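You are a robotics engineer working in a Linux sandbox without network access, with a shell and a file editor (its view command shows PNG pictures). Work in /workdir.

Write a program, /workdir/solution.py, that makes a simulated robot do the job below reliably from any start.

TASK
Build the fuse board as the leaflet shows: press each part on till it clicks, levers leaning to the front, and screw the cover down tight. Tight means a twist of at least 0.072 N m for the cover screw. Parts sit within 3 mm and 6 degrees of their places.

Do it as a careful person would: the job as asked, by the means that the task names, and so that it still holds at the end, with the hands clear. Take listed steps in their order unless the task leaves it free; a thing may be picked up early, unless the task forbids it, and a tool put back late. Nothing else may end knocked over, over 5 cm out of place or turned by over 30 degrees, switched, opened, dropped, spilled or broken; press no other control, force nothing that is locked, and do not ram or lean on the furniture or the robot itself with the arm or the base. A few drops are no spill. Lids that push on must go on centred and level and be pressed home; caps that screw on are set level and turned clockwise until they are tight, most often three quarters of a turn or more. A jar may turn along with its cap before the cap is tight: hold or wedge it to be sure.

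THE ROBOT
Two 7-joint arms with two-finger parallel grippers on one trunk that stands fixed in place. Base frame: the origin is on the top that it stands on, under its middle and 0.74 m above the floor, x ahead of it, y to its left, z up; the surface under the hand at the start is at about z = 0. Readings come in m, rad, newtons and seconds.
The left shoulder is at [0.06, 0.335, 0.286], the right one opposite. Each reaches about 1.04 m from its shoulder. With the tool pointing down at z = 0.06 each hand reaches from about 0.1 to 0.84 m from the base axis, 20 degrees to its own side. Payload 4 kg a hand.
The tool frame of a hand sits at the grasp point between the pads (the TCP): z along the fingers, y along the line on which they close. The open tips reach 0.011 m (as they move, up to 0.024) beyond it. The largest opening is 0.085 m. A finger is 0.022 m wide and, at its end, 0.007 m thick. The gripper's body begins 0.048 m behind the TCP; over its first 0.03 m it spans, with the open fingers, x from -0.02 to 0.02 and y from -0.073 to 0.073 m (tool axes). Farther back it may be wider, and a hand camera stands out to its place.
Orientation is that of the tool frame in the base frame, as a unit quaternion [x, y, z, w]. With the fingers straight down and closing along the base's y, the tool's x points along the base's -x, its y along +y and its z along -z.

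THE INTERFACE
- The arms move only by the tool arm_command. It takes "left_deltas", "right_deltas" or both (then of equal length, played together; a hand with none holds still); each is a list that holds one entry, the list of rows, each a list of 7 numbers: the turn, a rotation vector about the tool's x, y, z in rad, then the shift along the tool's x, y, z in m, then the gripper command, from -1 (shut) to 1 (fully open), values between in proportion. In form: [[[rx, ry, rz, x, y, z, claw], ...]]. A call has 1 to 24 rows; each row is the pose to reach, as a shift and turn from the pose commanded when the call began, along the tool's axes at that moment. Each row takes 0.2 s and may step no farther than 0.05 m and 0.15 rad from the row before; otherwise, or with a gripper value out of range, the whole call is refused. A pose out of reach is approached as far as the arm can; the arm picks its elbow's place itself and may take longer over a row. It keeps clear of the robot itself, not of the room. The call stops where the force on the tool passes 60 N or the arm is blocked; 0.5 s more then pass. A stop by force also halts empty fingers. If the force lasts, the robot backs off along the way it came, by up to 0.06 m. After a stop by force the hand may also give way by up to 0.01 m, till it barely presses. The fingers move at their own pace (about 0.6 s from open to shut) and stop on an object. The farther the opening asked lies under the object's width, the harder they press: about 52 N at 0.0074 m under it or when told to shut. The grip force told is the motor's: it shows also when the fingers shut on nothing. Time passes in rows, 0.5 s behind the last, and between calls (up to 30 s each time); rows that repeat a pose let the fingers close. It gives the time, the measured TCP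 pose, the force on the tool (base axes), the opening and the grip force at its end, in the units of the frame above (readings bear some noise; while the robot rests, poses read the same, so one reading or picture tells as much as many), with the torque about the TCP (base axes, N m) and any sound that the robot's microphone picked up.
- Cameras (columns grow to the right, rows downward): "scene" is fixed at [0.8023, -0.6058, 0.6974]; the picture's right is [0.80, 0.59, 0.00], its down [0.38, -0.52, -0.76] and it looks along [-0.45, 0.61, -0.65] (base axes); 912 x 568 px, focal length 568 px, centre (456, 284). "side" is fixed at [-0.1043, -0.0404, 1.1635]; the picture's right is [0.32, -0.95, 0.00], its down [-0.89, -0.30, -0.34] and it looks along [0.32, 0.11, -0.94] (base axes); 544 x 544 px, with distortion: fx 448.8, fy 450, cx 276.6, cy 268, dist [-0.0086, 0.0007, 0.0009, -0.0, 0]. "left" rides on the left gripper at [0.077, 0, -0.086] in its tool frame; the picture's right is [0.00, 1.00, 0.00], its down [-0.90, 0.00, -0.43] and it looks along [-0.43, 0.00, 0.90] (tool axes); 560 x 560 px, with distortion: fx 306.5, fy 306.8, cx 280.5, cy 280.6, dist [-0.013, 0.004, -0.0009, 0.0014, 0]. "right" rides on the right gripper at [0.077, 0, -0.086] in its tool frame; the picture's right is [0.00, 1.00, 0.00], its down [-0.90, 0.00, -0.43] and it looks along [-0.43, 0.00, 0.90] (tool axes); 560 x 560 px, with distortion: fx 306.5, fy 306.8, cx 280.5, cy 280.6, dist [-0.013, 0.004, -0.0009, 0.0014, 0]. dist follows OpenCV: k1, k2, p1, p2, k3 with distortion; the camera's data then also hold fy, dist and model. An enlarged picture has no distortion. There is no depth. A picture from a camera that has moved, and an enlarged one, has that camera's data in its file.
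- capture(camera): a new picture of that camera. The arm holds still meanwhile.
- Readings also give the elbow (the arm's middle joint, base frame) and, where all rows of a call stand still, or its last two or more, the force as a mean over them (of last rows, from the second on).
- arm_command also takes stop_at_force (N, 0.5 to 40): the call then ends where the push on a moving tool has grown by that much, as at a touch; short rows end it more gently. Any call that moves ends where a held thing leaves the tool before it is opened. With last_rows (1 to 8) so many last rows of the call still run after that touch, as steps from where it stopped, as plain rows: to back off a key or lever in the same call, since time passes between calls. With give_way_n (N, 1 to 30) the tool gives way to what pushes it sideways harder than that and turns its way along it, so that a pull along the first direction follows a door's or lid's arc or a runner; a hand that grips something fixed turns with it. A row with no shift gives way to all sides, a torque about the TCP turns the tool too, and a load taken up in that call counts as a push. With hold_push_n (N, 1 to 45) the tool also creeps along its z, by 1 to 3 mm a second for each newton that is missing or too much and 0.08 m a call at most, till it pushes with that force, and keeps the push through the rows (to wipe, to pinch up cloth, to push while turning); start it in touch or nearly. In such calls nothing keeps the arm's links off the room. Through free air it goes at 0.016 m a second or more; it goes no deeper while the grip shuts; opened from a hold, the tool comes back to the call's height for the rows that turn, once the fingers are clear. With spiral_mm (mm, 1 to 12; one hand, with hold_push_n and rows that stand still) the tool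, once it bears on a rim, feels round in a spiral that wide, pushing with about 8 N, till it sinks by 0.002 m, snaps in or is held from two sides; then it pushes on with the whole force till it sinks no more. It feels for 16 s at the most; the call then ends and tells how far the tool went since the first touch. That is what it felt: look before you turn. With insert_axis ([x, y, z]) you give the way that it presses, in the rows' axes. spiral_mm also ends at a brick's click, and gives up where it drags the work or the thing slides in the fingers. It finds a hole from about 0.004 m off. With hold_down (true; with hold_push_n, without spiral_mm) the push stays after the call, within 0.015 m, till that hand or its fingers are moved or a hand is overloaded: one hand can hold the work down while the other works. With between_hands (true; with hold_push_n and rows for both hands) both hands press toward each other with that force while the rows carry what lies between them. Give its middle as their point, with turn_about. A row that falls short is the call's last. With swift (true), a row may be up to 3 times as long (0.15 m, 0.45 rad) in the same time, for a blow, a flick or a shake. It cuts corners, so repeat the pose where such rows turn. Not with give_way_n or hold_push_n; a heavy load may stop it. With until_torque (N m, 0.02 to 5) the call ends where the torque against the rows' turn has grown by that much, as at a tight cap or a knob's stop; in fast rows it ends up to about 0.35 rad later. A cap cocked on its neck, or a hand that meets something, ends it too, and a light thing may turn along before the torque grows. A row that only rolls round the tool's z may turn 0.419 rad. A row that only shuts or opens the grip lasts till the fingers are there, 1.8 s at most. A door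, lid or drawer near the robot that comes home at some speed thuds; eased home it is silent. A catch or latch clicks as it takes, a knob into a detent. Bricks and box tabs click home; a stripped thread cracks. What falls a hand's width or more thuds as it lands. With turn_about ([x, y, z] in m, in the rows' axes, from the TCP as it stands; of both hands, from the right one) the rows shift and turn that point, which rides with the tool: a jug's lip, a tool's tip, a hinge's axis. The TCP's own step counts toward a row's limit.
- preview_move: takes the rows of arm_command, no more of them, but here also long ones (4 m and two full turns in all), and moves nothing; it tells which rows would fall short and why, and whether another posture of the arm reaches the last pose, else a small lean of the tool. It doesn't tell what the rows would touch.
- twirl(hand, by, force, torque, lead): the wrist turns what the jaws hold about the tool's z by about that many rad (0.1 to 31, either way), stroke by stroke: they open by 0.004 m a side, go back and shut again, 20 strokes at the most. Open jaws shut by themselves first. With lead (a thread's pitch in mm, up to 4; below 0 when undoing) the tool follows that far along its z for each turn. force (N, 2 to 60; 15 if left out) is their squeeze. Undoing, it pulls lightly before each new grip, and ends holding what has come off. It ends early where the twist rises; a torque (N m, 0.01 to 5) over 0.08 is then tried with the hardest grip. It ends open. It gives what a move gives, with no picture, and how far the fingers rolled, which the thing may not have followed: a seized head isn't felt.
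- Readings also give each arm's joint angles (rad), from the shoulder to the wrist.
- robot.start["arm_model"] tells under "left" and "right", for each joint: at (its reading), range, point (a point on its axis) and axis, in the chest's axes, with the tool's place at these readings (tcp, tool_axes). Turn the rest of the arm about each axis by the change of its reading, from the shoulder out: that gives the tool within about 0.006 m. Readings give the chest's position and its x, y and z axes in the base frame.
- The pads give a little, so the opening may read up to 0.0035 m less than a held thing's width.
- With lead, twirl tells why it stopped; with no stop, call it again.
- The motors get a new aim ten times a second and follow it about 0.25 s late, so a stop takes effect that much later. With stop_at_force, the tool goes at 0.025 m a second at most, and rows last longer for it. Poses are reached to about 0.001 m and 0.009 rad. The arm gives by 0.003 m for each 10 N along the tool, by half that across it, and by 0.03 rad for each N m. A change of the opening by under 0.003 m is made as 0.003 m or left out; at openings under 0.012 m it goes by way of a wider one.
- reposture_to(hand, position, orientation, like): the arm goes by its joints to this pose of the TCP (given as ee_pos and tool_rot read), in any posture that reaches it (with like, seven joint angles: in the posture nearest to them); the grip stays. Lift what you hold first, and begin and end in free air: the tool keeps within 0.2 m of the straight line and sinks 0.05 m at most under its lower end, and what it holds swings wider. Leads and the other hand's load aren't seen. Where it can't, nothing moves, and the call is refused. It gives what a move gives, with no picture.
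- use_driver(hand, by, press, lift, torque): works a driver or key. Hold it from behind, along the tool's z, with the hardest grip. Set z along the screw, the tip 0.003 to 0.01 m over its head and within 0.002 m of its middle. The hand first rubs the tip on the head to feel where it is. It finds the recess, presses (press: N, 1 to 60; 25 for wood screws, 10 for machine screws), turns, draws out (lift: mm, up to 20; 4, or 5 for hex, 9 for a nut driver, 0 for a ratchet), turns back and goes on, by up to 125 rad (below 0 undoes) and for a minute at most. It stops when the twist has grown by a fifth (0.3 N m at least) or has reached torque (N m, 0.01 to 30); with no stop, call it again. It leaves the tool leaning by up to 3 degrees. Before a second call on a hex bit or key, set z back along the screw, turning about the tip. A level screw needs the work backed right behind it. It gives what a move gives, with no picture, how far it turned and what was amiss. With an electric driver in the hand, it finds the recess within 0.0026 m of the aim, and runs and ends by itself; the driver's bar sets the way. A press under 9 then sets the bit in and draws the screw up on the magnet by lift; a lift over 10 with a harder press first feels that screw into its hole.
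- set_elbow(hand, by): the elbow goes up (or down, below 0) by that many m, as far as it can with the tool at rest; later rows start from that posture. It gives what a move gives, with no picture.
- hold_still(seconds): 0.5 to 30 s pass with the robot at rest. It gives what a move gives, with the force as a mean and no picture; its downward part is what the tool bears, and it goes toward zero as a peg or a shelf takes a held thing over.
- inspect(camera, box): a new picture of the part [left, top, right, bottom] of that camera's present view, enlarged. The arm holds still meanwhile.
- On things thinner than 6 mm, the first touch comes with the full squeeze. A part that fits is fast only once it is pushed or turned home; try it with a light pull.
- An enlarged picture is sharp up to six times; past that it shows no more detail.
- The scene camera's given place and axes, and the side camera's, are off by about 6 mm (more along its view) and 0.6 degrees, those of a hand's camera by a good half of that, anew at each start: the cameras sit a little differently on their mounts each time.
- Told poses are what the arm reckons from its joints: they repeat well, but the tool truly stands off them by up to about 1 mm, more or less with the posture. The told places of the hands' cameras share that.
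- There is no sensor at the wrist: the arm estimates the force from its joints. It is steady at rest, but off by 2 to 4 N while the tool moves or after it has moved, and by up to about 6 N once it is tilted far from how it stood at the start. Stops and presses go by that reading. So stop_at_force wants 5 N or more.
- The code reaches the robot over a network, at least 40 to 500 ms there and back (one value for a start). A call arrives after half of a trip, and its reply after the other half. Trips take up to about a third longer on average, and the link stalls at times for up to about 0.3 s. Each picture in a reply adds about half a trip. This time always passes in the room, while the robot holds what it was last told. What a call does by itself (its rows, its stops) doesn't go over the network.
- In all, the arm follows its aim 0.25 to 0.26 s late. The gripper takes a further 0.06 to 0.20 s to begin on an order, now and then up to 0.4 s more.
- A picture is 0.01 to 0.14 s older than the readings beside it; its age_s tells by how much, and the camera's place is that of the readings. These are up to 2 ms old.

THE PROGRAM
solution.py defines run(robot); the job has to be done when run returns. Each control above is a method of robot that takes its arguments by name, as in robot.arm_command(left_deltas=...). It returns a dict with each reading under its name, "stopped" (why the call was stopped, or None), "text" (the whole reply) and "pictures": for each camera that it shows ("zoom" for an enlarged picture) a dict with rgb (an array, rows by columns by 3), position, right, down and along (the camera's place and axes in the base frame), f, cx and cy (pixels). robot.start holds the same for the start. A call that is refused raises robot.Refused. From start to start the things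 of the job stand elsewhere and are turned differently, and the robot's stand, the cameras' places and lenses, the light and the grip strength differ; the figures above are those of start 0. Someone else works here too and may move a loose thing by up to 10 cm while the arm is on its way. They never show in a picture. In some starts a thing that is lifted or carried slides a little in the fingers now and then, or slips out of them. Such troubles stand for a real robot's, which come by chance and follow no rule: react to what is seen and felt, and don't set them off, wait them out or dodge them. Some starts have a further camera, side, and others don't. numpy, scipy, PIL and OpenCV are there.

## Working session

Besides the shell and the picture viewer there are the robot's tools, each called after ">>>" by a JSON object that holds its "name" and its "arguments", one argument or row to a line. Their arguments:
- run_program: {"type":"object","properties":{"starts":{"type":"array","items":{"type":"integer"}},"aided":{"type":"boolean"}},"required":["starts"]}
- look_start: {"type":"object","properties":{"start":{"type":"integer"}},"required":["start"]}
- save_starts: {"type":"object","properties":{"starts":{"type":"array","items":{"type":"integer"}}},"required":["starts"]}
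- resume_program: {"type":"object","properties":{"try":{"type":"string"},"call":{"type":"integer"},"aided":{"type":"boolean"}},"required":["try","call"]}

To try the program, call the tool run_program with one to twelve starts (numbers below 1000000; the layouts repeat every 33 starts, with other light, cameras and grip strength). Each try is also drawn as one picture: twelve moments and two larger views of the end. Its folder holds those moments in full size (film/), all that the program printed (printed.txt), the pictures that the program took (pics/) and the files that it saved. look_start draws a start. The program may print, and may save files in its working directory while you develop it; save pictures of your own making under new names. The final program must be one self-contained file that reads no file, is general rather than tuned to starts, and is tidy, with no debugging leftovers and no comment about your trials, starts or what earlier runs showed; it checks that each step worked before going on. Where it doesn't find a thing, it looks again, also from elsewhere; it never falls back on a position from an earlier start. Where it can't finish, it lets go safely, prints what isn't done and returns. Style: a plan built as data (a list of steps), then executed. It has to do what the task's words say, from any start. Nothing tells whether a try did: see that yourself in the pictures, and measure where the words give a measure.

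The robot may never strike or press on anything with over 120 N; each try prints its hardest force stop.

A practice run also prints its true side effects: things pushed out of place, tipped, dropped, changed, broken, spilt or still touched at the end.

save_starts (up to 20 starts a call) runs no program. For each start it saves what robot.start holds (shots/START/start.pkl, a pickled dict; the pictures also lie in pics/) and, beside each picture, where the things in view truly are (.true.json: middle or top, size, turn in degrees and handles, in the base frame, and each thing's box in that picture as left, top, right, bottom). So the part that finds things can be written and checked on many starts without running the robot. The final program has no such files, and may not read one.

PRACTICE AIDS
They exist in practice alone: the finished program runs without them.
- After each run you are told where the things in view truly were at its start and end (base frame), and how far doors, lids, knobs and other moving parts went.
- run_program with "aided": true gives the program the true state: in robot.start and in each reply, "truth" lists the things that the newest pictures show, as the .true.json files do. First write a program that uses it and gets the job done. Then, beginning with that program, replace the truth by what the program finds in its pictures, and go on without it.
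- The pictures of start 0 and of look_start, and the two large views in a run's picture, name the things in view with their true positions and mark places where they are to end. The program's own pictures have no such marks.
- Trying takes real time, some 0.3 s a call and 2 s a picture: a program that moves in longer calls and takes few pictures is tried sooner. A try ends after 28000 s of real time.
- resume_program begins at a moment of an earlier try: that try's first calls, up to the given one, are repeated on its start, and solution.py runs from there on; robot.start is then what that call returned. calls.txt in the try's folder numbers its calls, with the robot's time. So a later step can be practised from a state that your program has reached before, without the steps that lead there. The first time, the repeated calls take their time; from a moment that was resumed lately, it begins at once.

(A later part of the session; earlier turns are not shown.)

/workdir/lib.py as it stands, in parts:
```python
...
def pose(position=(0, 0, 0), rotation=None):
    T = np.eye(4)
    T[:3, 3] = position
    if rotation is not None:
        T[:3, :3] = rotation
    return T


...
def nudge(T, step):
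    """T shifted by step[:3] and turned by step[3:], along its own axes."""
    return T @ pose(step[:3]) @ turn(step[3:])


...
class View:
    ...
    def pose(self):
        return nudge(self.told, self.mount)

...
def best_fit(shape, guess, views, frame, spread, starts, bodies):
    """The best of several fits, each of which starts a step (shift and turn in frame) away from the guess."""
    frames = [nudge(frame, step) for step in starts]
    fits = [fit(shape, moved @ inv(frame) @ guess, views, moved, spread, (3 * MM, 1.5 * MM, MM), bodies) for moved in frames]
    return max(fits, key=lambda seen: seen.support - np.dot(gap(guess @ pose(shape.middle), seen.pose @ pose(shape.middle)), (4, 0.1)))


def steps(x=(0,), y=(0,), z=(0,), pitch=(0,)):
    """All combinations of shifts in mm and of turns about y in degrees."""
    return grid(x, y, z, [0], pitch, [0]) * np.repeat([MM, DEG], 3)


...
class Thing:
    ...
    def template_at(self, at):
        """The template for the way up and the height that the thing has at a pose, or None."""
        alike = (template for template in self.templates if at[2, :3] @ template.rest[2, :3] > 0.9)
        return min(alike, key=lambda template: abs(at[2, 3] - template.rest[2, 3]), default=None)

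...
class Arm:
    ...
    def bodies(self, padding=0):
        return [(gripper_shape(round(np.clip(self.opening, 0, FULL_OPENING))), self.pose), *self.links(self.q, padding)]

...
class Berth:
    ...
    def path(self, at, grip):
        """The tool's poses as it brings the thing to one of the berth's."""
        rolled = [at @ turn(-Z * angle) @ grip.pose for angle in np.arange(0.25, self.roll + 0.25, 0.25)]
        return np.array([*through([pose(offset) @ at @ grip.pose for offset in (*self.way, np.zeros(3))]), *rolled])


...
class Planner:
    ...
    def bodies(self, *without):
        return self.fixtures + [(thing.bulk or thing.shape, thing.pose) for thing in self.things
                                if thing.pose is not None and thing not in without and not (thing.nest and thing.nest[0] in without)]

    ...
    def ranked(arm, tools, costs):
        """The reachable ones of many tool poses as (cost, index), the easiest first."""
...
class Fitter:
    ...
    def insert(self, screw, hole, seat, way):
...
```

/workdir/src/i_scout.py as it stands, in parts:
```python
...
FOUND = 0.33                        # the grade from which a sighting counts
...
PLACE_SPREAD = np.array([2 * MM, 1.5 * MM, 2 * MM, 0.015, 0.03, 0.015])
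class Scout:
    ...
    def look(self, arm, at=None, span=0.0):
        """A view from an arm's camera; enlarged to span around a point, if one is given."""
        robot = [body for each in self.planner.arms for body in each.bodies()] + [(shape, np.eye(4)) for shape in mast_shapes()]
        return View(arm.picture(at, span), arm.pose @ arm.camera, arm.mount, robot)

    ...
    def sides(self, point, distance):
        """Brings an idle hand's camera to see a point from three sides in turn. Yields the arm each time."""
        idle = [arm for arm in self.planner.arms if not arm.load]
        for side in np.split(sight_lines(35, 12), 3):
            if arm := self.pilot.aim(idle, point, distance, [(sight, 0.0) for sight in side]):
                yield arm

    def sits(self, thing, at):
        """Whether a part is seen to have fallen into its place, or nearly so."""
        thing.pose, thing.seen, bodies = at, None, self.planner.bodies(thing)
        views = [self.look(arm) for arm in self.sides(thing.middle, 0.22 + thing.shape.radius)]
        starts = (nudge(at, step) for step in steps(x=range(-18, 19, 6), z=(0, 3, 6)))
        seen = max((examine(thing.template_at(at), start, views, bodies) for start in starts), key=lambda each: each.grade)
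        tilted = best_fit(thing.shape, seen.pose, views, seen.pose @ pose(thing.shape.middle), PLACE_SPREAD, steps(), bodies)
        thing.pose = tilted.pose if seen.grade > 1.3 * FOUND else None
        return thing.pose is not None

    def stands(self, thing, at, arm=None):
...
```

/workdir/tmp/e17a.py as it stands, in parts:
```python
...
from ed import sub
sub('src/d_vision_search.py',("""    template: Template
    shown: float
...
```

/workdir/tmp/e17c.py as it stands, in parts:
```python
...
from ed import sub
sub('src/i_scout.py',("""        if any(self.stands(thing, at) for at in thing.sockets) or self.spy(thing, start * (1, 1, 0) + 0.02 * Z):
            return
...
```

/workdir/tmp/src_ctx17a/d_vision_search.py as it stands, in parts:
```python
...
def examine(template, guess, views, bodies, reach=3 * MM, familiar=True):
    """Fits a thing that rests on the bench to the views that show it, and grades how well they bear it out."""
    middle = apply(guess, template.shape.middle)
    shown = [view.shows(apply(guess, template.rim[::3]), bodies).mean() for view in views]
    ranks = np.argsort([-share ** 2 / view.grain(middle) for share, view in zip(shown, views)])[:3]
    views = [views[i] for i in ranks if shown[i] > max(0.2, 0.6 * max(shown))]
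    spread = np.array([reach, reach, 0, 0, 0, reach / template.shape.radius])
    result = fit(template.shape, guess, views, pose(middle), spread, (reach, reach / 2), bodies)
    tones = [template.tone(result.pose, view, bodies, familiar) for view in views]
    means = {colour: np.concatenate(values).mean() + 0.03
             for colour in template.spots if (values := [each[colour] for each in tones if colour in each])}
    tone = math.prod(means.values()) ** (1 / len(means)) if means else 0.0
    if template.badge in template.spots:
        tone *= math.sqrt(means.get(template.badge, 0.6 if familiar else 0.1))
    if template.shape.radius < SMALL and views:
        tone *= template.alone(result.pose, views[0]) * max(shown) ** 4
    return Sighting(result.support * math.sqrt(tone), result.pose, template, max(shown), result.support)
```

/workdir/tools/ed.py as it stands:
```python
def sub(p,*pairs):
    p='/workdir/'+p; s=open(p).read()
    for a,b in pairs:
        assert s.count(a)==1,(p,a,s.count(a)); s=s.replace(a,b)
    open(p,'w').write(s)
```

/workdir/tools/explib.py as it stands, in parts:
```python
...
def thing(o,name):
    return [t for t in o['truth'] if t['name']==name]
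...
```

```bash
cd /workdir && cat src/j_hands.py src/k_fitter.py src/z_plan.py
```

```text
# ---------------------------------------------------------------- taking, passing on and setting down

TOUCH = 9                           # newtons by which the push grows when the hand meets something


class Hands:
    """Gets a thing into the grip that its berth calls for."""

    def __init__(self, planner, pilot, scout):
        self.planner, self.pilot, self.scout = planner, pilot, scout

    def holder(self, thing):
        return next((arm for arm in self.planner.arms if arm.load is thing), None)

    def arrive(self, arm, path, alone=True):
        """Brings the tool to the start of a short path that it has to follow next."""
        if not self.pilot.travel(arm, path[0], path, alone):
            raise Snag(f"no route for the {arm.side} arm")

    def see_load(self, arm):
        """Looks at what a hand holds. Gives the view, and whether the thing could be made out in it."""
        thing, before = arm.load, arm.load.middle
        if not arm.grips(arm.grip):
            raise Snag(f"the {thing.name} is no longer held as it was")
        view = self.scout.look(arm)
        support = 1 if thing.small else self.scout.sense_load(arm, view)
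        return view, support > (0.45 if np.linalg.norm(thing.middle - before) < 6 * MM else 0.58)

    def check_load(self, arm):
        """The same in free air, where a thing that can't be made out is laid down to be taken anew. Gives the view."""
        thing, (view, clear) = arm.load, self.see_load(arm)
        if not clear:
            arm.play([arm.pose] * 2)
            if arm.grips(arm.grip):
                self.lay_down(arm)
                self.scout.search(thing)
            raise Snag(f"the {thing.name} can't be made out in the hand")
        return view

    def approach(self, thing, holds):
        """Brings a hand over a thing for the first of the (arm, grip) that has a route, and gives that pair or None."""
        for arm, grip in itertools.islice(holds, 6):
            path, arm.claw = descent(thing.pose @ grip.pose), grip.ready
            if self.pilot.travel(arm, path[0], path):
                return arm, grip
        return None

    def pick(self, thing, arm, grip):
        """Takes the thing over which the hand hovers."""
        for _ in range(3):
            before = thing.pose
            if not self.scout.respot(arm, thing):
                self.scout.search(thing)
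            if thing.small and before[2, 2] * thing.pose[2, 2] > 0.99:      # on end, it is the same all round
                thing.pose = pose(thing.pose[:3, 3], before[:3, :3])
            distance, angle = gap(before, thing.pose)
            tool = thing.pose @ grip.pose
            if gap(arm.pose, raised(tool, HOVER))[0] > 0.02 or angle > 0.3 or self.planner.fits(arm, thing, thing.pose, grip) == math.inf:
                raise Snag(f"the {thing.name} is not as it was")
            arm.go(raised(tool, HOVER))
            if distance < 5 * MM:
                break
        if arm.feel(tool, TOUCH) and arm.pose[2, 3] > tool[2, 3] + 2.5 * MM:
            arm.go(raised(tool, HOVER))
            raise Snag(f"the hand met something over the {thing.name}")
        if thing.small and abs(thing.pose[2, 2]) < 0.5:                     # lying, it is so low that the fingertips have to touch down
            arm.feel(raised(tool, -2.5 * MM), 5, 1.2 * MM)
        arm.set_claw(0)
        if not arm.grips(grip):
            width = arm.opening
            arm.set_claw(max(grip.ready, width + SLACK))
            arm.go(raised(tool, HOVER))
            self.scout.search(thing)
            raise Snag(f"the fingers shut to {width:.0f} mm at the {thing.name}")
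        place = thing.pose
        arm.hold(thing, grip)
        if stopped := arm.play(line(arm.pose, raised(arm.pose, HOVER), 0.012)):
            if arm.grips(grip):
                arm.feel(tool, TOUCH)
                self.let_go(arm, grip.ready, place)
            raise Snag(f"the {thing.name} wasn't lifted: {stopped}")
        thing.nest, thing.home = None, place if thing.home is None else thing.home
        self.check_load(arm)

    def let_go(self, arm, opening, at):
        """Leaves the held thing at a pose, and rises clear of it."""
        thing = arm.load
        arm.hold(None, None)
        thing.pose = at
        arm.set_claw(opening)
        arm.rise(HOVER)

    def set_down(self, arm, at):
        """Sets the held thing on the bench."""
        thing = arm.load
        self.arrive(arm, descent(at @ arm.grip.pose))
        self.scout.review(self.check_load(arm), thing)
        tool = at @ arm.grip.pose
        if not self.scout.vacant(thing, at) or gripper_shape(arm.grip.width).lowest(tool) < 0:
            raise Snag(f"the {thing.name} can't be set down as planned")
        arm.go(raised(tool, HOVER))
        resting = arm.force
        if not arm.feel(raised(tool, 6 * MM), TOUCH):
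            arm.feel(raised(tool, -3 * MM), 5, 1.2 * MM)
        if arm.pose[2, 3] > tool[2, 3] + 5 * MM:
            arm.go(raised(tool, HOVER))
            raise Snag(f"something is under the {thing.name}")
        arm.ease(resting)
        self.let_go(arm, arm.grip.ready, at)
        if thing.small or not self.scout.respot(arm, thing):
            self.scout.search(thing)

    def sink(self, arm, tool):
        """Goes down toward a pose till what the hand holds touches something, and leaves it there."""
        resting = arm.force
        arm.feel(tool, 6)
        arm.ease(resting)
        self.let_go(arm, FULL_OPENING, arm.load.pose)

    def lay_down(self, arm):
        """Lowers what a hand holds, however it sits there, till it touches a free part of the bench, and lets go."""
        thing = arm.load
        for tool in itertools.islice(self.planner.clearings(arm), 5):
            top = raised(tool, thing.shape.radius + HOVER)
            if np.allclose(tool[:2], arm.pose[:2]) or self.pilot.travel(arm, top, through([top, tool])):
                return self.sink(arm, tool)
        raise Stuck(f"there is no place to set the {thing.name} down")

    def hand_over(self, giver, meeting):
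        thing, taker, grip = giver.load, self.planner.other(giver), meeting.grip
        self.arrive(giver, advance(meeting.pose @ giver.grip.pose)[::-1])
        taker.claw = grip.ready
        self.arrive(taker, advance(thing.pose @ grip.pose), alone=False)
        giver.play([giver.pose])
        self.check_load(giver)
        if not self.planner.compatible(giver.grip, grip, 2 * SNUG):
            raise Snag(f"the {thing.name} has slid too far to be handed over")
        frame, starts = pose(thing.middle, taker.pose[:3, :3]), steps(x=(-3.5, 0, 3.5), y=(-3, 0, 3))
        seen = best_fit(thing.shape, thing.pose, [self.scout.look(taker)], frame, np.repeat([1.5 * MM, 0.01], 3), starts, ())
        tool = seen.pose @ grip.pose
        taker.go(clear := tool @ shift(z=-STANDOFF))
        if not taker.feel(tool, TOUCH):
            taker.set_claw(0)
        if taker.claw or not taker.grips(grip):
            taker.set_claw(grip.ready)
            taker.go(clear)
            raise Snag(f"the {taker.side} hand didn't get hold of the {thing.name}")
        giver.set_claw(giver.grip.ready)
        giver.hold(None, None)
        taker.hold(thing, grip)
        giver.go(giver.pose @ shift(z=-STANDOFF), 0.015)

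    def make_way(self, thing):
        """Moves a part that keeps the hands from a thing to a free place. Tells whether there was one that could be moved."""
        planner = self.planner
        for blocker, reserved in planner.blockers(thing):
            everyway = planner.everyway(blocker)
            holds = ((arm, grip) for arm, grip, _ in itertools.islice(planner.holds(blocker, blocker.pose, everyway), 10)
                     if not resting_grip(blocker, grip) or planner.stopover(arm, blocker, grip, everyway, reserved) is not None)
            if hold := self.approach(blocker, holds):
                self.pick(blocker, *hold)
                self.put_aside(hold[0], reserved)
                return True
        return False

    def put_aside(self, arm, reserved=()):
        planner, thing = self.planner, arm.load
        everyway = planner.everyway(thing)
        if not resting_grip(thing, arm.grip):
            if meeting := planner.meeting(arm, thing, arm.grip, [hold for hold in everyway if resting_grip(thing, hold[1])]):
                self.hand_over(arm, meeting)
                arm = planner.other(arm)
        if (at := planner.stopover(arm, thing, arm.grip, everyway, reserved)) is not None:
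            return self.set_down(arm, at)
        self.lay_down(arm)
        self.scout.search(thing)

    def bring(self, thing, berth):
        """Ends with the thing held over its berth. Gives the arm, and the pose that the thing is to get."""
        planner = self.planner
        for arm in planner.arms:
            if arm.load not in (None, thing):
                self.put_aside(arm)
        finishers, spare = planner.finishers(thing, berth), replace(berth, poses=berth.spares)
        for _ in range(12):
            if not (arm := self.holder(thing)):
                if hold := self.approach(thing, planner.first_holds(thing, finishers)):
                    self.pick(thing, *hold)
                elif not self.make_way(thing):
                    planner.care = max(planner.care - 0.3, 0.4)
                    self.scout.search(thing)
                    raise Snag(f"no way to take the {thing.name} is found")
            elif docking := planner.docking(arm, thing, arm.grip, berth) or planner.docking(arm, thing, arm.grip, spare):
                self.arrive(arm, berth.path(docking[1], arm.grip))
                self.check_load(arm)
                if planner.docking(arm, thing, arm.grip, replace(berth, poses=[docking[1]])):
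                    return arm, docking[1]
            elif meeting := planner.meeting(arm, thing, arm.grip, finishers):
                self.hand_over(arm, meeting)
            elif (at := planner.stopover(arm, thing, arm.grip, finishers)) is not None \
                    or (at := planner.stopover(arm, thing, arm.grip, planner.passers(thing, finishers))) is not None:
                self.set_down(arm, at)
            else:
                self.put_aside(arm)
        raise Snag(f"the {thing.name} doesn't get into a good grip")

    def take_stock(self):
        """After a snag: notes where it came, and finds out whether what was held still is."""
        for arm in self.planner.arms:
            if arm.errand is not None:
                arm.shunned.append((arm.errand, SETBACK))
        for arm in self.planner.arms:
            arm.play([arm.pose] * 2)
            if (thing := arm.load) and not arm.grips(arm.grip):
                if arm.opening > 3:
                    self.lay_down(arm)
                arm.hold(None, None)
                arm.set_claw(FULL_OPENING)
                self.scout.search(thing)
        for thing in self.planner.things:
            if thing.pose is None and self.planner.bench is not None:
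                self.scout.search(thing)


# ---------------------------------------------------------------- the steps of the job

HARDEST_PUSH = 52                   # newtons
TWIST = 0.3                         # N m to which the screws are done up: well over the noise of the reading
DRIVER_PUSH = 12                    # newtons
STROKE, STROKES = 270 * DEG, 14     # of the screwdriver
UNWIND = 3 * DEG                    # by which it is turned back to free its tip
RECESS = 3 * MM                     # how deep that goes into a head
SEATED = 3.5 * MM                   # how far above its place the cover may be felt or seen to sit
HEAD = np.array([0, 0, 20 * MM])    # the top of a screw
SCREW_DEPTH = 13                    # mm by which a screw sinks into its hole before it is turned


class Landing:
    """Guides a thing to its berth under the eyes of both hands, measuring it against a fixed anchor."""

    def __init__(self, hands, thing, berth, anchor, span=0.11):
        self.hands, self.scout, self.thing, self.berth, self.anchor, self.span = hands, hands.scout, thing, berth, anchor, span
        thing.sockets = berth.poses[:1] if thing.part else ()
        self.arm, self.target = hands.bring(thing, berth)
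        foot = thing.shape.skin[thing.shape.skin[:, 2] < 0.051]
        self.marks = foot[::len(foot) // 40]
        self.helper = hands.pilot.watch(self.arm, self.target, apply(self.target, self.marks))
        self.tool, self.top, self.resting = self.target @ self.arm.grip.pose, self.arm.pose[2, 3], self.arm.force

    @property
    def height(self):
        """Of the thing above its place."""
        return self.arm.pose[2, 3] - self.tool[2, 3]

    def leave(self):
        self.arm.rise(max(self.top - self.arm.pose[2, 3], 0))

    def back_out(self, reason):
        self.leave()
        raise Snag(f"the {self.thing.name} {reason}")

    def views(self, *arms):
        here, there = (apply(T, self.marks.mean(0)) for T in (self.thing.pose, self.target))
        return [self.scout.look(arm, (here + there) / 2, self.span + np.linalg.norm(here - there) / 2) for arm in arms if arm]

    def locate(self):
        """Finds where the held thing is, and so where the tool has to go. Gives the thing's pose."""
        if not self.arm.grips(self.arm.grip):
            self.back_out("is no longer held as it was")
        whole, _ = self.hands.see_load(self.arm)
        own = self.views(self.arm) if self.anchor.small else [whole]
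        seen = self.scout.gauge(self.arm, own + self.views(self.helper), self.anchor)
        self.tool = self.target @ inv(seen.pose) @ self.arm.pose
        return seen.pose

    def descend(self):
        """Takes the thing along its way, and holds it exactly at the last point of that."""
        arm, way = self.arm, self.berth.way
        self.locate()
        if not self.hands.planner.docking(arm, self.thing, arm.grip, replace(self.berth, poses=[self.target])):
            self.back_out("has slid in the fingers")
        arm.go(pose(way[0]) @ self.tool)
        arm.trim(pose(way[0]) @ self.tool)
        arm.heard = ""
        for offset in way[1:]:
            if arm.feel(pose(offset) @ self.tool, TOUCH):
                self.back_out(f"met something {self.height / MM:.0f} mm above its place")
        self.align()

    def align(self):
        arm, offset = self.arm, pose(self.berth.way[-1])
        for _ in range(3):
            errors = np.abs(apply(self.locate(), self.marks) - apply(offset @ self.target, self.marks)).max(0)
            if errors.max() > 9 * MM:
                self.back_out("has slid in the fingers")
            if np.all(errors < (0.6 * MM, 0.6 * MM, 2 * MM)):
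                break
            arm.play([offset @ self.tool])
            arm.trim(offset @ self.tool)
        self.resting = arm.force

    def touch(self, force=7):
        """Goes straight down till it touches, or is a little under the place."""
        self.arm.feel(raised(self.arm.pose, -self.height - 5 * MM), force, 1.5 * MM)

    def press(self):
        """Pushes straight down, ever harder, till there is a click. Tells whether there was one."""
        arm = self.arm
        self.touch()
        arm.trim(raised(self.tool, self.height))
        for push in range(15, 2 * HARDEST_PUSH, 7):
            if "snap" in arm.heard or arm.force[2] - self.resting[2] > HARDEST_PUSH:
                break
            arm.bear(min(push, HARDEST_PUSH + 6), self.resting, self.tool[:3, 3])
        arm.ease(self.resting)
        return "snap" in arm.heard

    def release(self):
        self.arm.ease(self.resting)
        self.hands.let_go(self.arm, self.arm.grip.width + SLACK, self.target)
        self.thing.loose, self.thing.seen = False, None

    def check_seat(self):
        thing, views = self.thing, self.views(self.arm, self.helper)
        seen = best_fit(thing.shape, thing.pose, views, pose(thing.middle), PLACE_SPREAD, steps(z=(0, 4, 8)), ())
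        if (apply(seen.pose, self.marks) - apply(self.target, self.marks))[:, 2].max() > SEATED:
            thing.pose = seen.pose
            raise Snag(f"the {thing.name} doesn't sit in its place")


class Winder:
    """Turns a screw with the driver that a hand holds to its head."""

    def __init__(self, arm, screw, top):
        self.arm, self.screw, self.top = arm, screw, top
        self.start, self.twists, self.seats = arm.load.pose, [], []

    @property
    def tip(self):
        return self.arm.load.pose[:3, 3]

    @property
    def head(self):
        return apply(self.screw.pose, HEAD)

    @property
    def twist(self):
        """On the tool, over what has been usual."""
        return self.arm.torque[2] - np.median(self.twists)

    def push(self, rows):
        self.arm.step([np.eye(4)] * rows, hold_push_n=DRIVER_PUSH)

    def tight(self):
        """Whether two readings show enough of a twist."""
        if self.twist < TWIST:
            return False
        self.push(2)
        return self.twist > 0.8 * TWIST

    def stroke(self):
        """Presses the tip into the head and turns. Tells how far, and whether the screw is then tight."""
        arm, track = self.arm, []
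        self.push(7)
        for angle in np.arange(9) * STROKE / 9:
            track.append((angle, self.tip))
            self.twists.append(arm.torque[2])
            stopped = arm.roll(STROKE / 9, hold_push_n=DRIVER_PUSH)
            if stopped or not arm.grips(arm.grip) or np.linalg.norm(self.tip[:2] - self.start[:2, 3]) > 4.5 * MM:
                raise Snag(f"the screwdriver has slid off the {self.screw.name}")
            self.screw.pose = raised(self.screw.pose, np.clip(self.tip[2] + RECESS, self.top + 2 * MM, self.head[2]) - self.head[2])
            if tight := self.tight():
                break
        deepest = min(tip[2] for _, tip in self.seats + track)
        self.seats += [(turned, tip) for turned, tip in track if tip[2] < deepest + 1.2 * MM]
        return angle + STROKE / 9, tight

    def recess(self):
        """Where the tip has to be as a stroke begins. Held a little off its axis, it seems to go round a small circle in the recess."""
        terms = np.array([(1, np.exp(-1j * angle)) for angle, _ in self.seats] + [(0, 0.7)])
        place = np.linalg.lstsq(terms, np.array([complex(*tip[:2]) for _, tip in self.seats] + [0]), rcond=None)[0].sum()
        return np.array([place.real, place.imag, self.head[2] - RECESS])

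    def swing_back(self, angle):
        """Draws the tip out, turns back, and holds it over the recess again."""
        arm, place = self.arm, self.recess() + 2 * RECESS * self.start[:3, 2]
        arm.step([pose(height * MM * self.start[:3, 2] @ arm.pose[:3, :3]) for height in (6, 12)])
        if self.tip[2] < place[2] - MM:
            arm.rise(place[2] - self.tip[2])
        for _ in range(2):
            arm.roll(-angle / 2)
        arm.play([pose(place, self.start[:3, :3]) @ arm.grip.pose])
        for _ in range(3):
            if np.linalg.norm((place - self.tip)[:2]) > 0.35 * MM:
                arm.play([pose(place - self.tip) @ arm.pose])

    def wind(self):
        """Turns till the screw is tight, and gives the twist. While its head stands high, it has to be so at two strokes."""
        was_tight = False
        for _ in range(STROKES):
            (angle, tight), twist = self.stroke(), self.twist
            self.arm.roll(-UNWIND)
            if tight and (was_tight or self.head[2] < self.top + 6.5 * MM):
                return twist
            self.swing_back(angle - UNWIND)
            was_tight = tight
        raise Snag(f"the {self.screw.name} doesn't get tight")


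class Fitter:
    def __init__(self, robot, things):
        self.things = {thing.name: thing for thing in things}
        self.arms, self.box = [Arm(robot, "left"), Arm(robot, "right")], self.things["box"]
        self.screws = [thing for thing in things if thing.name.endswith("screw")]
        self.planner = Planner(self.arms, self.box, things, [(shape, np.eye(4)) for shape in mast_shapes()])
        self.pilot = Pilot(self.planner)
        self.scout = Scout(self.planner, self.pilot)
        self.hands = Hands(self.planner, self.pilot, self.scout)

    def berth(self, place, way, twins=(UPRIGHT,), lean=17 * DEG, frame=None):
        """A berth from a place and a way in, given in mm in the frame of the box or in another one."""
        frame = self.box.pose if frame is None else frame
        return Berth([frame @ pose(np.multiply(place, MM)) @ twin for twin in twins], np.multiply(way, MM) @ self.box.pose[:3, :3].T, lean)

    def survey(self):
        self.scout.survey()

    def press_on(self, name, place, way, twins=(UPRIGHT,)):
        landing = Landing(self.hands, self.things[name], self.berth(place, way, twins), self.box)
        landing.descend()
        if not landing.press():
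            landing.locate()
            if not landing.press():
                landing.leave()
                self.hands.check_load(landing.arm)
                self.hands.put_aside(landing.arm)
                raise Snag(f"the {name} didn't click")
        landing.release()

    def put_on_cover(self, name, place, way):
        landing = Landing(self.hands, self.things[name], self.berth(place, way, lean=35 * DEG), self.box, span=0.19)
        landing.descend()
        landing.touch(TOUCH)
        if landing.height > SEATED:
            landing.back_out(f"met something {landing.height / MM:.0f} mm above its place")
        landing.release()
        landing.check_seat()

    def set_screw(self, hole, way):
        """Takes whichever screw is the readiest. One that has slipped into the hole stays there."""
        hole = self.box.pose @ pose(np.multiply(hole, MM))
        seat = raised(hole, -SCREW_DEPTH * MM)
        screw = max((each for each in self.screws if each.loose),
                    key=lambda each: (np.allclose(each.pose, seat), bool(self.hands.holder(each)), round(each.pose[2, 2])))
        screw.sockets = (screw.sockets[0], seat)
        if not np.allclose(screw.pose, seat):
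            self.insert(screw, hole, seat, way)
        screw.loose = False

    def insert(self, screw, hole, seat, way):
        if screw.pose[2, 2] < -0.99:        # on its head, it may be taken from any side
            sides = (at for at in screw.pose @ ROUND if any(self.planner.holds(screw, at, self.planner.everyway(screw))))
            screw.pose = next(sides, screw.pose)
        berth = self.berth((0, 0, 4 - SCREW_DEPTH), way, ROUND, 47 * DEG, hole)
        arm, target = self.hands.bring(screw, berth)
        error, support = self.scout.centre(arm, disc_shape(3.4), hole)
        tool = (error if support > 0.6 else UPRIGHT) @ target @ arm.grip.pose
        arm.go(pose(berth.way[-1]) @ tool)
        arm.seek(8, 6)
        if arm.pose[2, 3] > tool[2, 3] + 2.5 * MM or not arm.grips(arm.grip):
            arm.rise(berth.way[0][2])
            raise Snag(f"the {screw.name} doesn't go into its hole")
        self.hands.let_go(arm, arm.grip.width + SLACK, seat)
        if not self.scout.stands(screw, seat, arm):
            raise Snag(f"the {screw.name} isn't seen in its hole")

    def over_head(self, screw, driver, way):
        """The most upright berth in which the driver can turn a screw; if possible, in the hand that has it."""
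        head, holder = apply(screw.pose, HEAD), self.hands.holder(driver)
        leaning = [[pose(head) @ turn(unit(np.cross(Z, arm.chain.shoulder - head)) * lean * DEG) @ spun
                    for arm in self.arms[:2 if lean else 1] for spun in ROUND] for lean in (0, 3, 6, 9, 11.5)]
        berths = [Berth(poses, np.multiply(way, MM), 17 * DEG, STROKE + 0.2, spares) for poses, spares in itertools.pairwise(leaning)]
        kept = (berth for berth in berths if holder and self.planner.docking(holder, driver, holder.grip, berth))
        for berth in itertools.chain(kept, (berth for berth in berths if self.planner.finishers(driver, berth))):
            return berth
        raise Stuck(f"the {screw.name} is out of the screwdriver's reach")

    def tighten(self, hole, way):
        hole, driver = apply(self.box.pose, np.multiply(hole, MM)), self.things["screwdriver"]
        screw = min(self.screws, key=lambda each: np.linalg.norm(each.middle - hole))
        landing = Landing(self.hands, driver, self.over_head(screw, driver, way), screw, span=0.04)
        landing.descend()
        self.pilot.park(self.planner.other(landing.arm))
        landing.touch(5)
        try:
            twist = Winder(landing.arm, screw, COVER_TOP * MM).wind()
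        finally:
            landing.leave()
        print(f"  tight at {twist:.2f} N m")

    def put_back(self, name):
        tool = self.things[name]
        places = tool.home @ np.array([shift(y=aside * MM) for aside in (0, -8, 8, -16, 16)])
        place = places[np.argmax(tool.shape.clearance(places, self.planner.bodies(tool), 0.07))]
        self.hands.set_down(*self.hands.bring(tool, Berth([place], np.array([HOVER * Z]), 66 * DEG)))

    def withdraw(self):
        for arm in self.arms:
            self.pilot.park(arm)

    def give_up(self):
        """Sets down what the hands hold and takes them away, as far as that can be done."""
        for action in (self.hands.put_aside, self.hands.lay_down, lambda arm: self.hands.sink(arm, raised(arm.pose, -arm.pose[2, 3]))):
            for arm in self.arms:
                with suppress(Snag, Stuck):
                    if arm.load:
                        action(arm)
        for arm in self.arms:
            with suppress(Snag):
                self.pilot.park(arm)


# ---------------------------------------------------------------- the plan

MODULES = {"isolator": "red", "surge module": "orange", "earth leakage trip": "black", "purple breaker": "purple",
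           "blue breaker": "blue", "grey breaker": "grey", "yellow breaker": "yellow", "green breaker": "green", "blank": "dark"}
HOLES = {"left": (-SCREW_X, 0, COVER_TOP), "right": (SCREW_X, 0, COVER_TOP)}
INTO_TRAY = [(0, 0, 60), (0, 0, 10)]
ONTO_RAIL = [(-5, 0, 92), (-5, 0, 30), (-0.2, 0, 25), (0, 0, 11)]
TRIES = 10


def make_things():
    holder = Thing("screw holder", holder_shape((-HOLDER_X, HOLDER_X)), [UPRIGHT], bulk=holder_shape(), loose=False, part=False)
    return [Thing("box", box_shape(), [UPRIGHT], loose=False),
            holder, screw("first screw", holder, -HOLDER_X), screw("second screw", holder, HOLDER_X),
            Thing("leaflet", leaflet_shape(), [shift(y=-95 * MM)], bulk=leaflet_bulk(), loose=False, part=False),
            *itertools.starmap(module, MODULES.items()), bar("green bar", "green"), bar("blue bar", "blue"), busbar(), cover(), driver()]


def make_plan():
    """The steps in the leaflet's order: a label, what to do, and with what. Places are in mm in the frame of the box."""
    plan = [("find everything", Fitter.survey, {})]
    plan += [(f"press on the {name}", Fitter.press_on, dict(name=name, place=(x, TRAY_Y, 30.5), way=INTO_TRAY, twins=[UPRIGHT, HALF_TURN]))
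             for name, x in (("green bar", -TRAY_X), ("blue bar", TRAY_X))]
    plan += [(f"press on the {name}", Fitter.press_on, dict(name=name, place=(SLOTS[colour][0], RAIL_Y, 9), way=ONTO_RAIL))
             for name, colour in MODULES.items()]
    plan += [("press on the busbar", Fitter.press_on, dict(name="busbar", place=(-27, -52, 51.5), way=[(0, 0, 50), (0, 0, 12)])),
             ("put on the cover", Fitter.put_on_cover, dict(name="cover", place=(0, 0, 40), way=[(0, 0, 62), (0, 0, 38)]))]
    plan += [(f"set a screw in the {side} hole", Fitter.set_screw, dict(hole=hole, way=[(0, 0, 40), (0, 0, 12)]))
             for side, hole in HOLES.items()]
    plan += [(f"tighten the screw on the {side}", Fitter.tighten, dict(hole=hole, way=[(0, 0, 28), (0, 0, 9)]))
             for side, hole in HOLES.items()]
    return plan + [("put the screwdriver back", Fitter.put_back, dict(name="screwdriver")), ("take the hands away", Fitter.withdraw, {})]


def carry_out(fitter, action, arguments):
    """Does one step, taking it up again after each snag."""
    fitter.planner.care = 1.0
    for arm in fitter.arms:
        arm.errand, arm.shunned = None, []
    for attempt in range(TRIES):
        try:
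            if attempt:
                fitter.hands.take_stock()
            return action(fitter, **arguments)
        except Snag as snag:
            print(f"  {snag}")
    raise Stuck("it went wrong too often")


def run(robot):
    fitter, plan = Fitter(robot, make_things()), make_plan()
    for index, (label, action, arguments) in enumerate(plan):
        print(label)
        try:
            carry_out(fitter, action, arguments)
        except Exception as reason:
            fitter.give_up()
            print(f"Stopped: {reason}. Not done: {'; '.join(step[0] for step in plan[index:])}.")
            return
    print("The fuse board is built.")
```

```bash
cd /workdir && cp -r src tmp/src_ctx18a && python - <<'EOF'
import sys; sys.path.insert(0,'tools')
from ed import sub
sub('src/i_scout.py',('''        thing.pose, thing.seen, bodies = at, None, self.planner.bodies(thing)
        views = [self.look(arm) for arm in self.sides(thing.middle, 0.22 + thing.shape.radius)]
        starts = (nudge(at, step) for step in steps(x=range(-18, 19, 6), z=(0, 3, 6)))
        seen = max((examine(thing.template_at(at), start, views, bodies) for start in starts), key=lambda each: each.grade)
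        tilted = best_fit(thing.shape, seen.pose, views, seen.pose @ pose(thing.shape.middle), PLACE_SPREAD, steps(), bodies)
        thing.pose = tilted.pose if seen.grade > 1.3 * FOUND else None
        return thing.pose is not None
''','''        def ranked(guesses):
            return sorted((examine(thing.template_at(at), guess, views, bodies) for guess in guesses), key=lambda seen: -seen.grade)

        thing.pose, thing.seen, bodies = at, None, self.planner.bodies(thing)
        views = [self.look(arm) for arm in self.sides(thing.middle, 0.22 + thing.shape.radius)]
        poses = [seen.pose for seen in ranked(nudge(at, step) for step in steps(x=range(-12, 13, 6), z=range(0, 19, 3)))[:5]]
        for spread in (2 * PLACE_SPREAD, PLACE_SPREAD):
            poses = [best_fit(thing.shape, each, views, each @ pose(thing.shape.middle), spread, steps(), bodies).pose for each in poses]
        thing.pose = next((seen.pose for seen in ranked(poses) if seen.grade > 1.3 * FOUND), None)
        return thing.pose is not None
'''))
sub('src/d_vision_search.py',('template, max(shown), result.support)','template, max(shown, default=0.0), result.support)'))
EOF
echo "dict(fall={8:{'green bar':30},10:{'blank':40},16:{'cover':48}},recover=1)" > tmp/cfg.txt; grep -n "sits" -B2 -A8 tools/devrun.py | head -60; python tools/build.py tools/devrun.py; awk 'length>140' src/*.py | wc -l
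```

```text
71-_wrap(Landing, 'touch', lambda s, r, dt, *a: _t('## touched' if s.thing.name == 'cover' else '  touched', '%.1f' % (s.height * 1000)))
72-_wrap(Scout, 'sight', lambda s, r, dt, t, v, sp, *a: sp[2] == 0 and _t('  sight', t.name, '%.2f' % r.support))
73:_wrap(Scout, 'sits', lambda s, r, dt, t, at: _t('## sits', t.name, r, *([(t.pose - at)[:3, 3] @ s.box.pose[:3, :3] * 1000, rotvec(t.pose @ inv(at)) @ s.box.pose[:3, :3] / DEG] if r else [])))
74-_wrap(Scout, 'centre', lambda s, r, dt, *a: _t('  centre', r[0][:3, 3] * 1000, '%.2f' % r[1]))
75-_wrap(Winder, 'stroke', lambda s, r, dt, *a: _t('  stroke %.0f' % (r[0] / DEG), r[1], 'seats', len(s.seats), 'tip', (s.tip - s.head) * 1000, 'head', round((s.head[2] - s.top) * 1000, 1), 'recess', (s.recess() - s.head)[:2] * 1000))
76-_wrap(Winder, 'push', lambda s, r, dt, n: n > 2 and _t('  landed', (s.tip - s.head) * 1000))
77-_wrap(Winder, 'wind', lambda s, r, dt, *a: _t('## wound', len(s.twists), 'max %.2f' % (max(_ST['tz'][-4:]) - np.median(s.twists))))
78-_wrap(Scout, 'calibrate', lambda s, r, dt, *a: _t('  cal', s.box.pose[:2, 3] * 1000, *[a.mount * 1000 for a in s.planner.arms]))
79-_wrap(Planner, 'route', lambda s, r, dt, *a: (r is None or dt > 1.5) and _t('  route %.1fs' % dt, 'NONE' if r is None else len(r)))
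80-_wrap(Hands, 'approach', lambda s, r, dt, *a: _t('  approach %.1fs' % dt, r and (r[0].side, r[1].width, round(r[1].cost, 2), round(math.degrees(math.acos(min(1, -r[0].pose[2, 2])))))))
81-_DROP = dict(_CFG.get('drop', {}))
0
```

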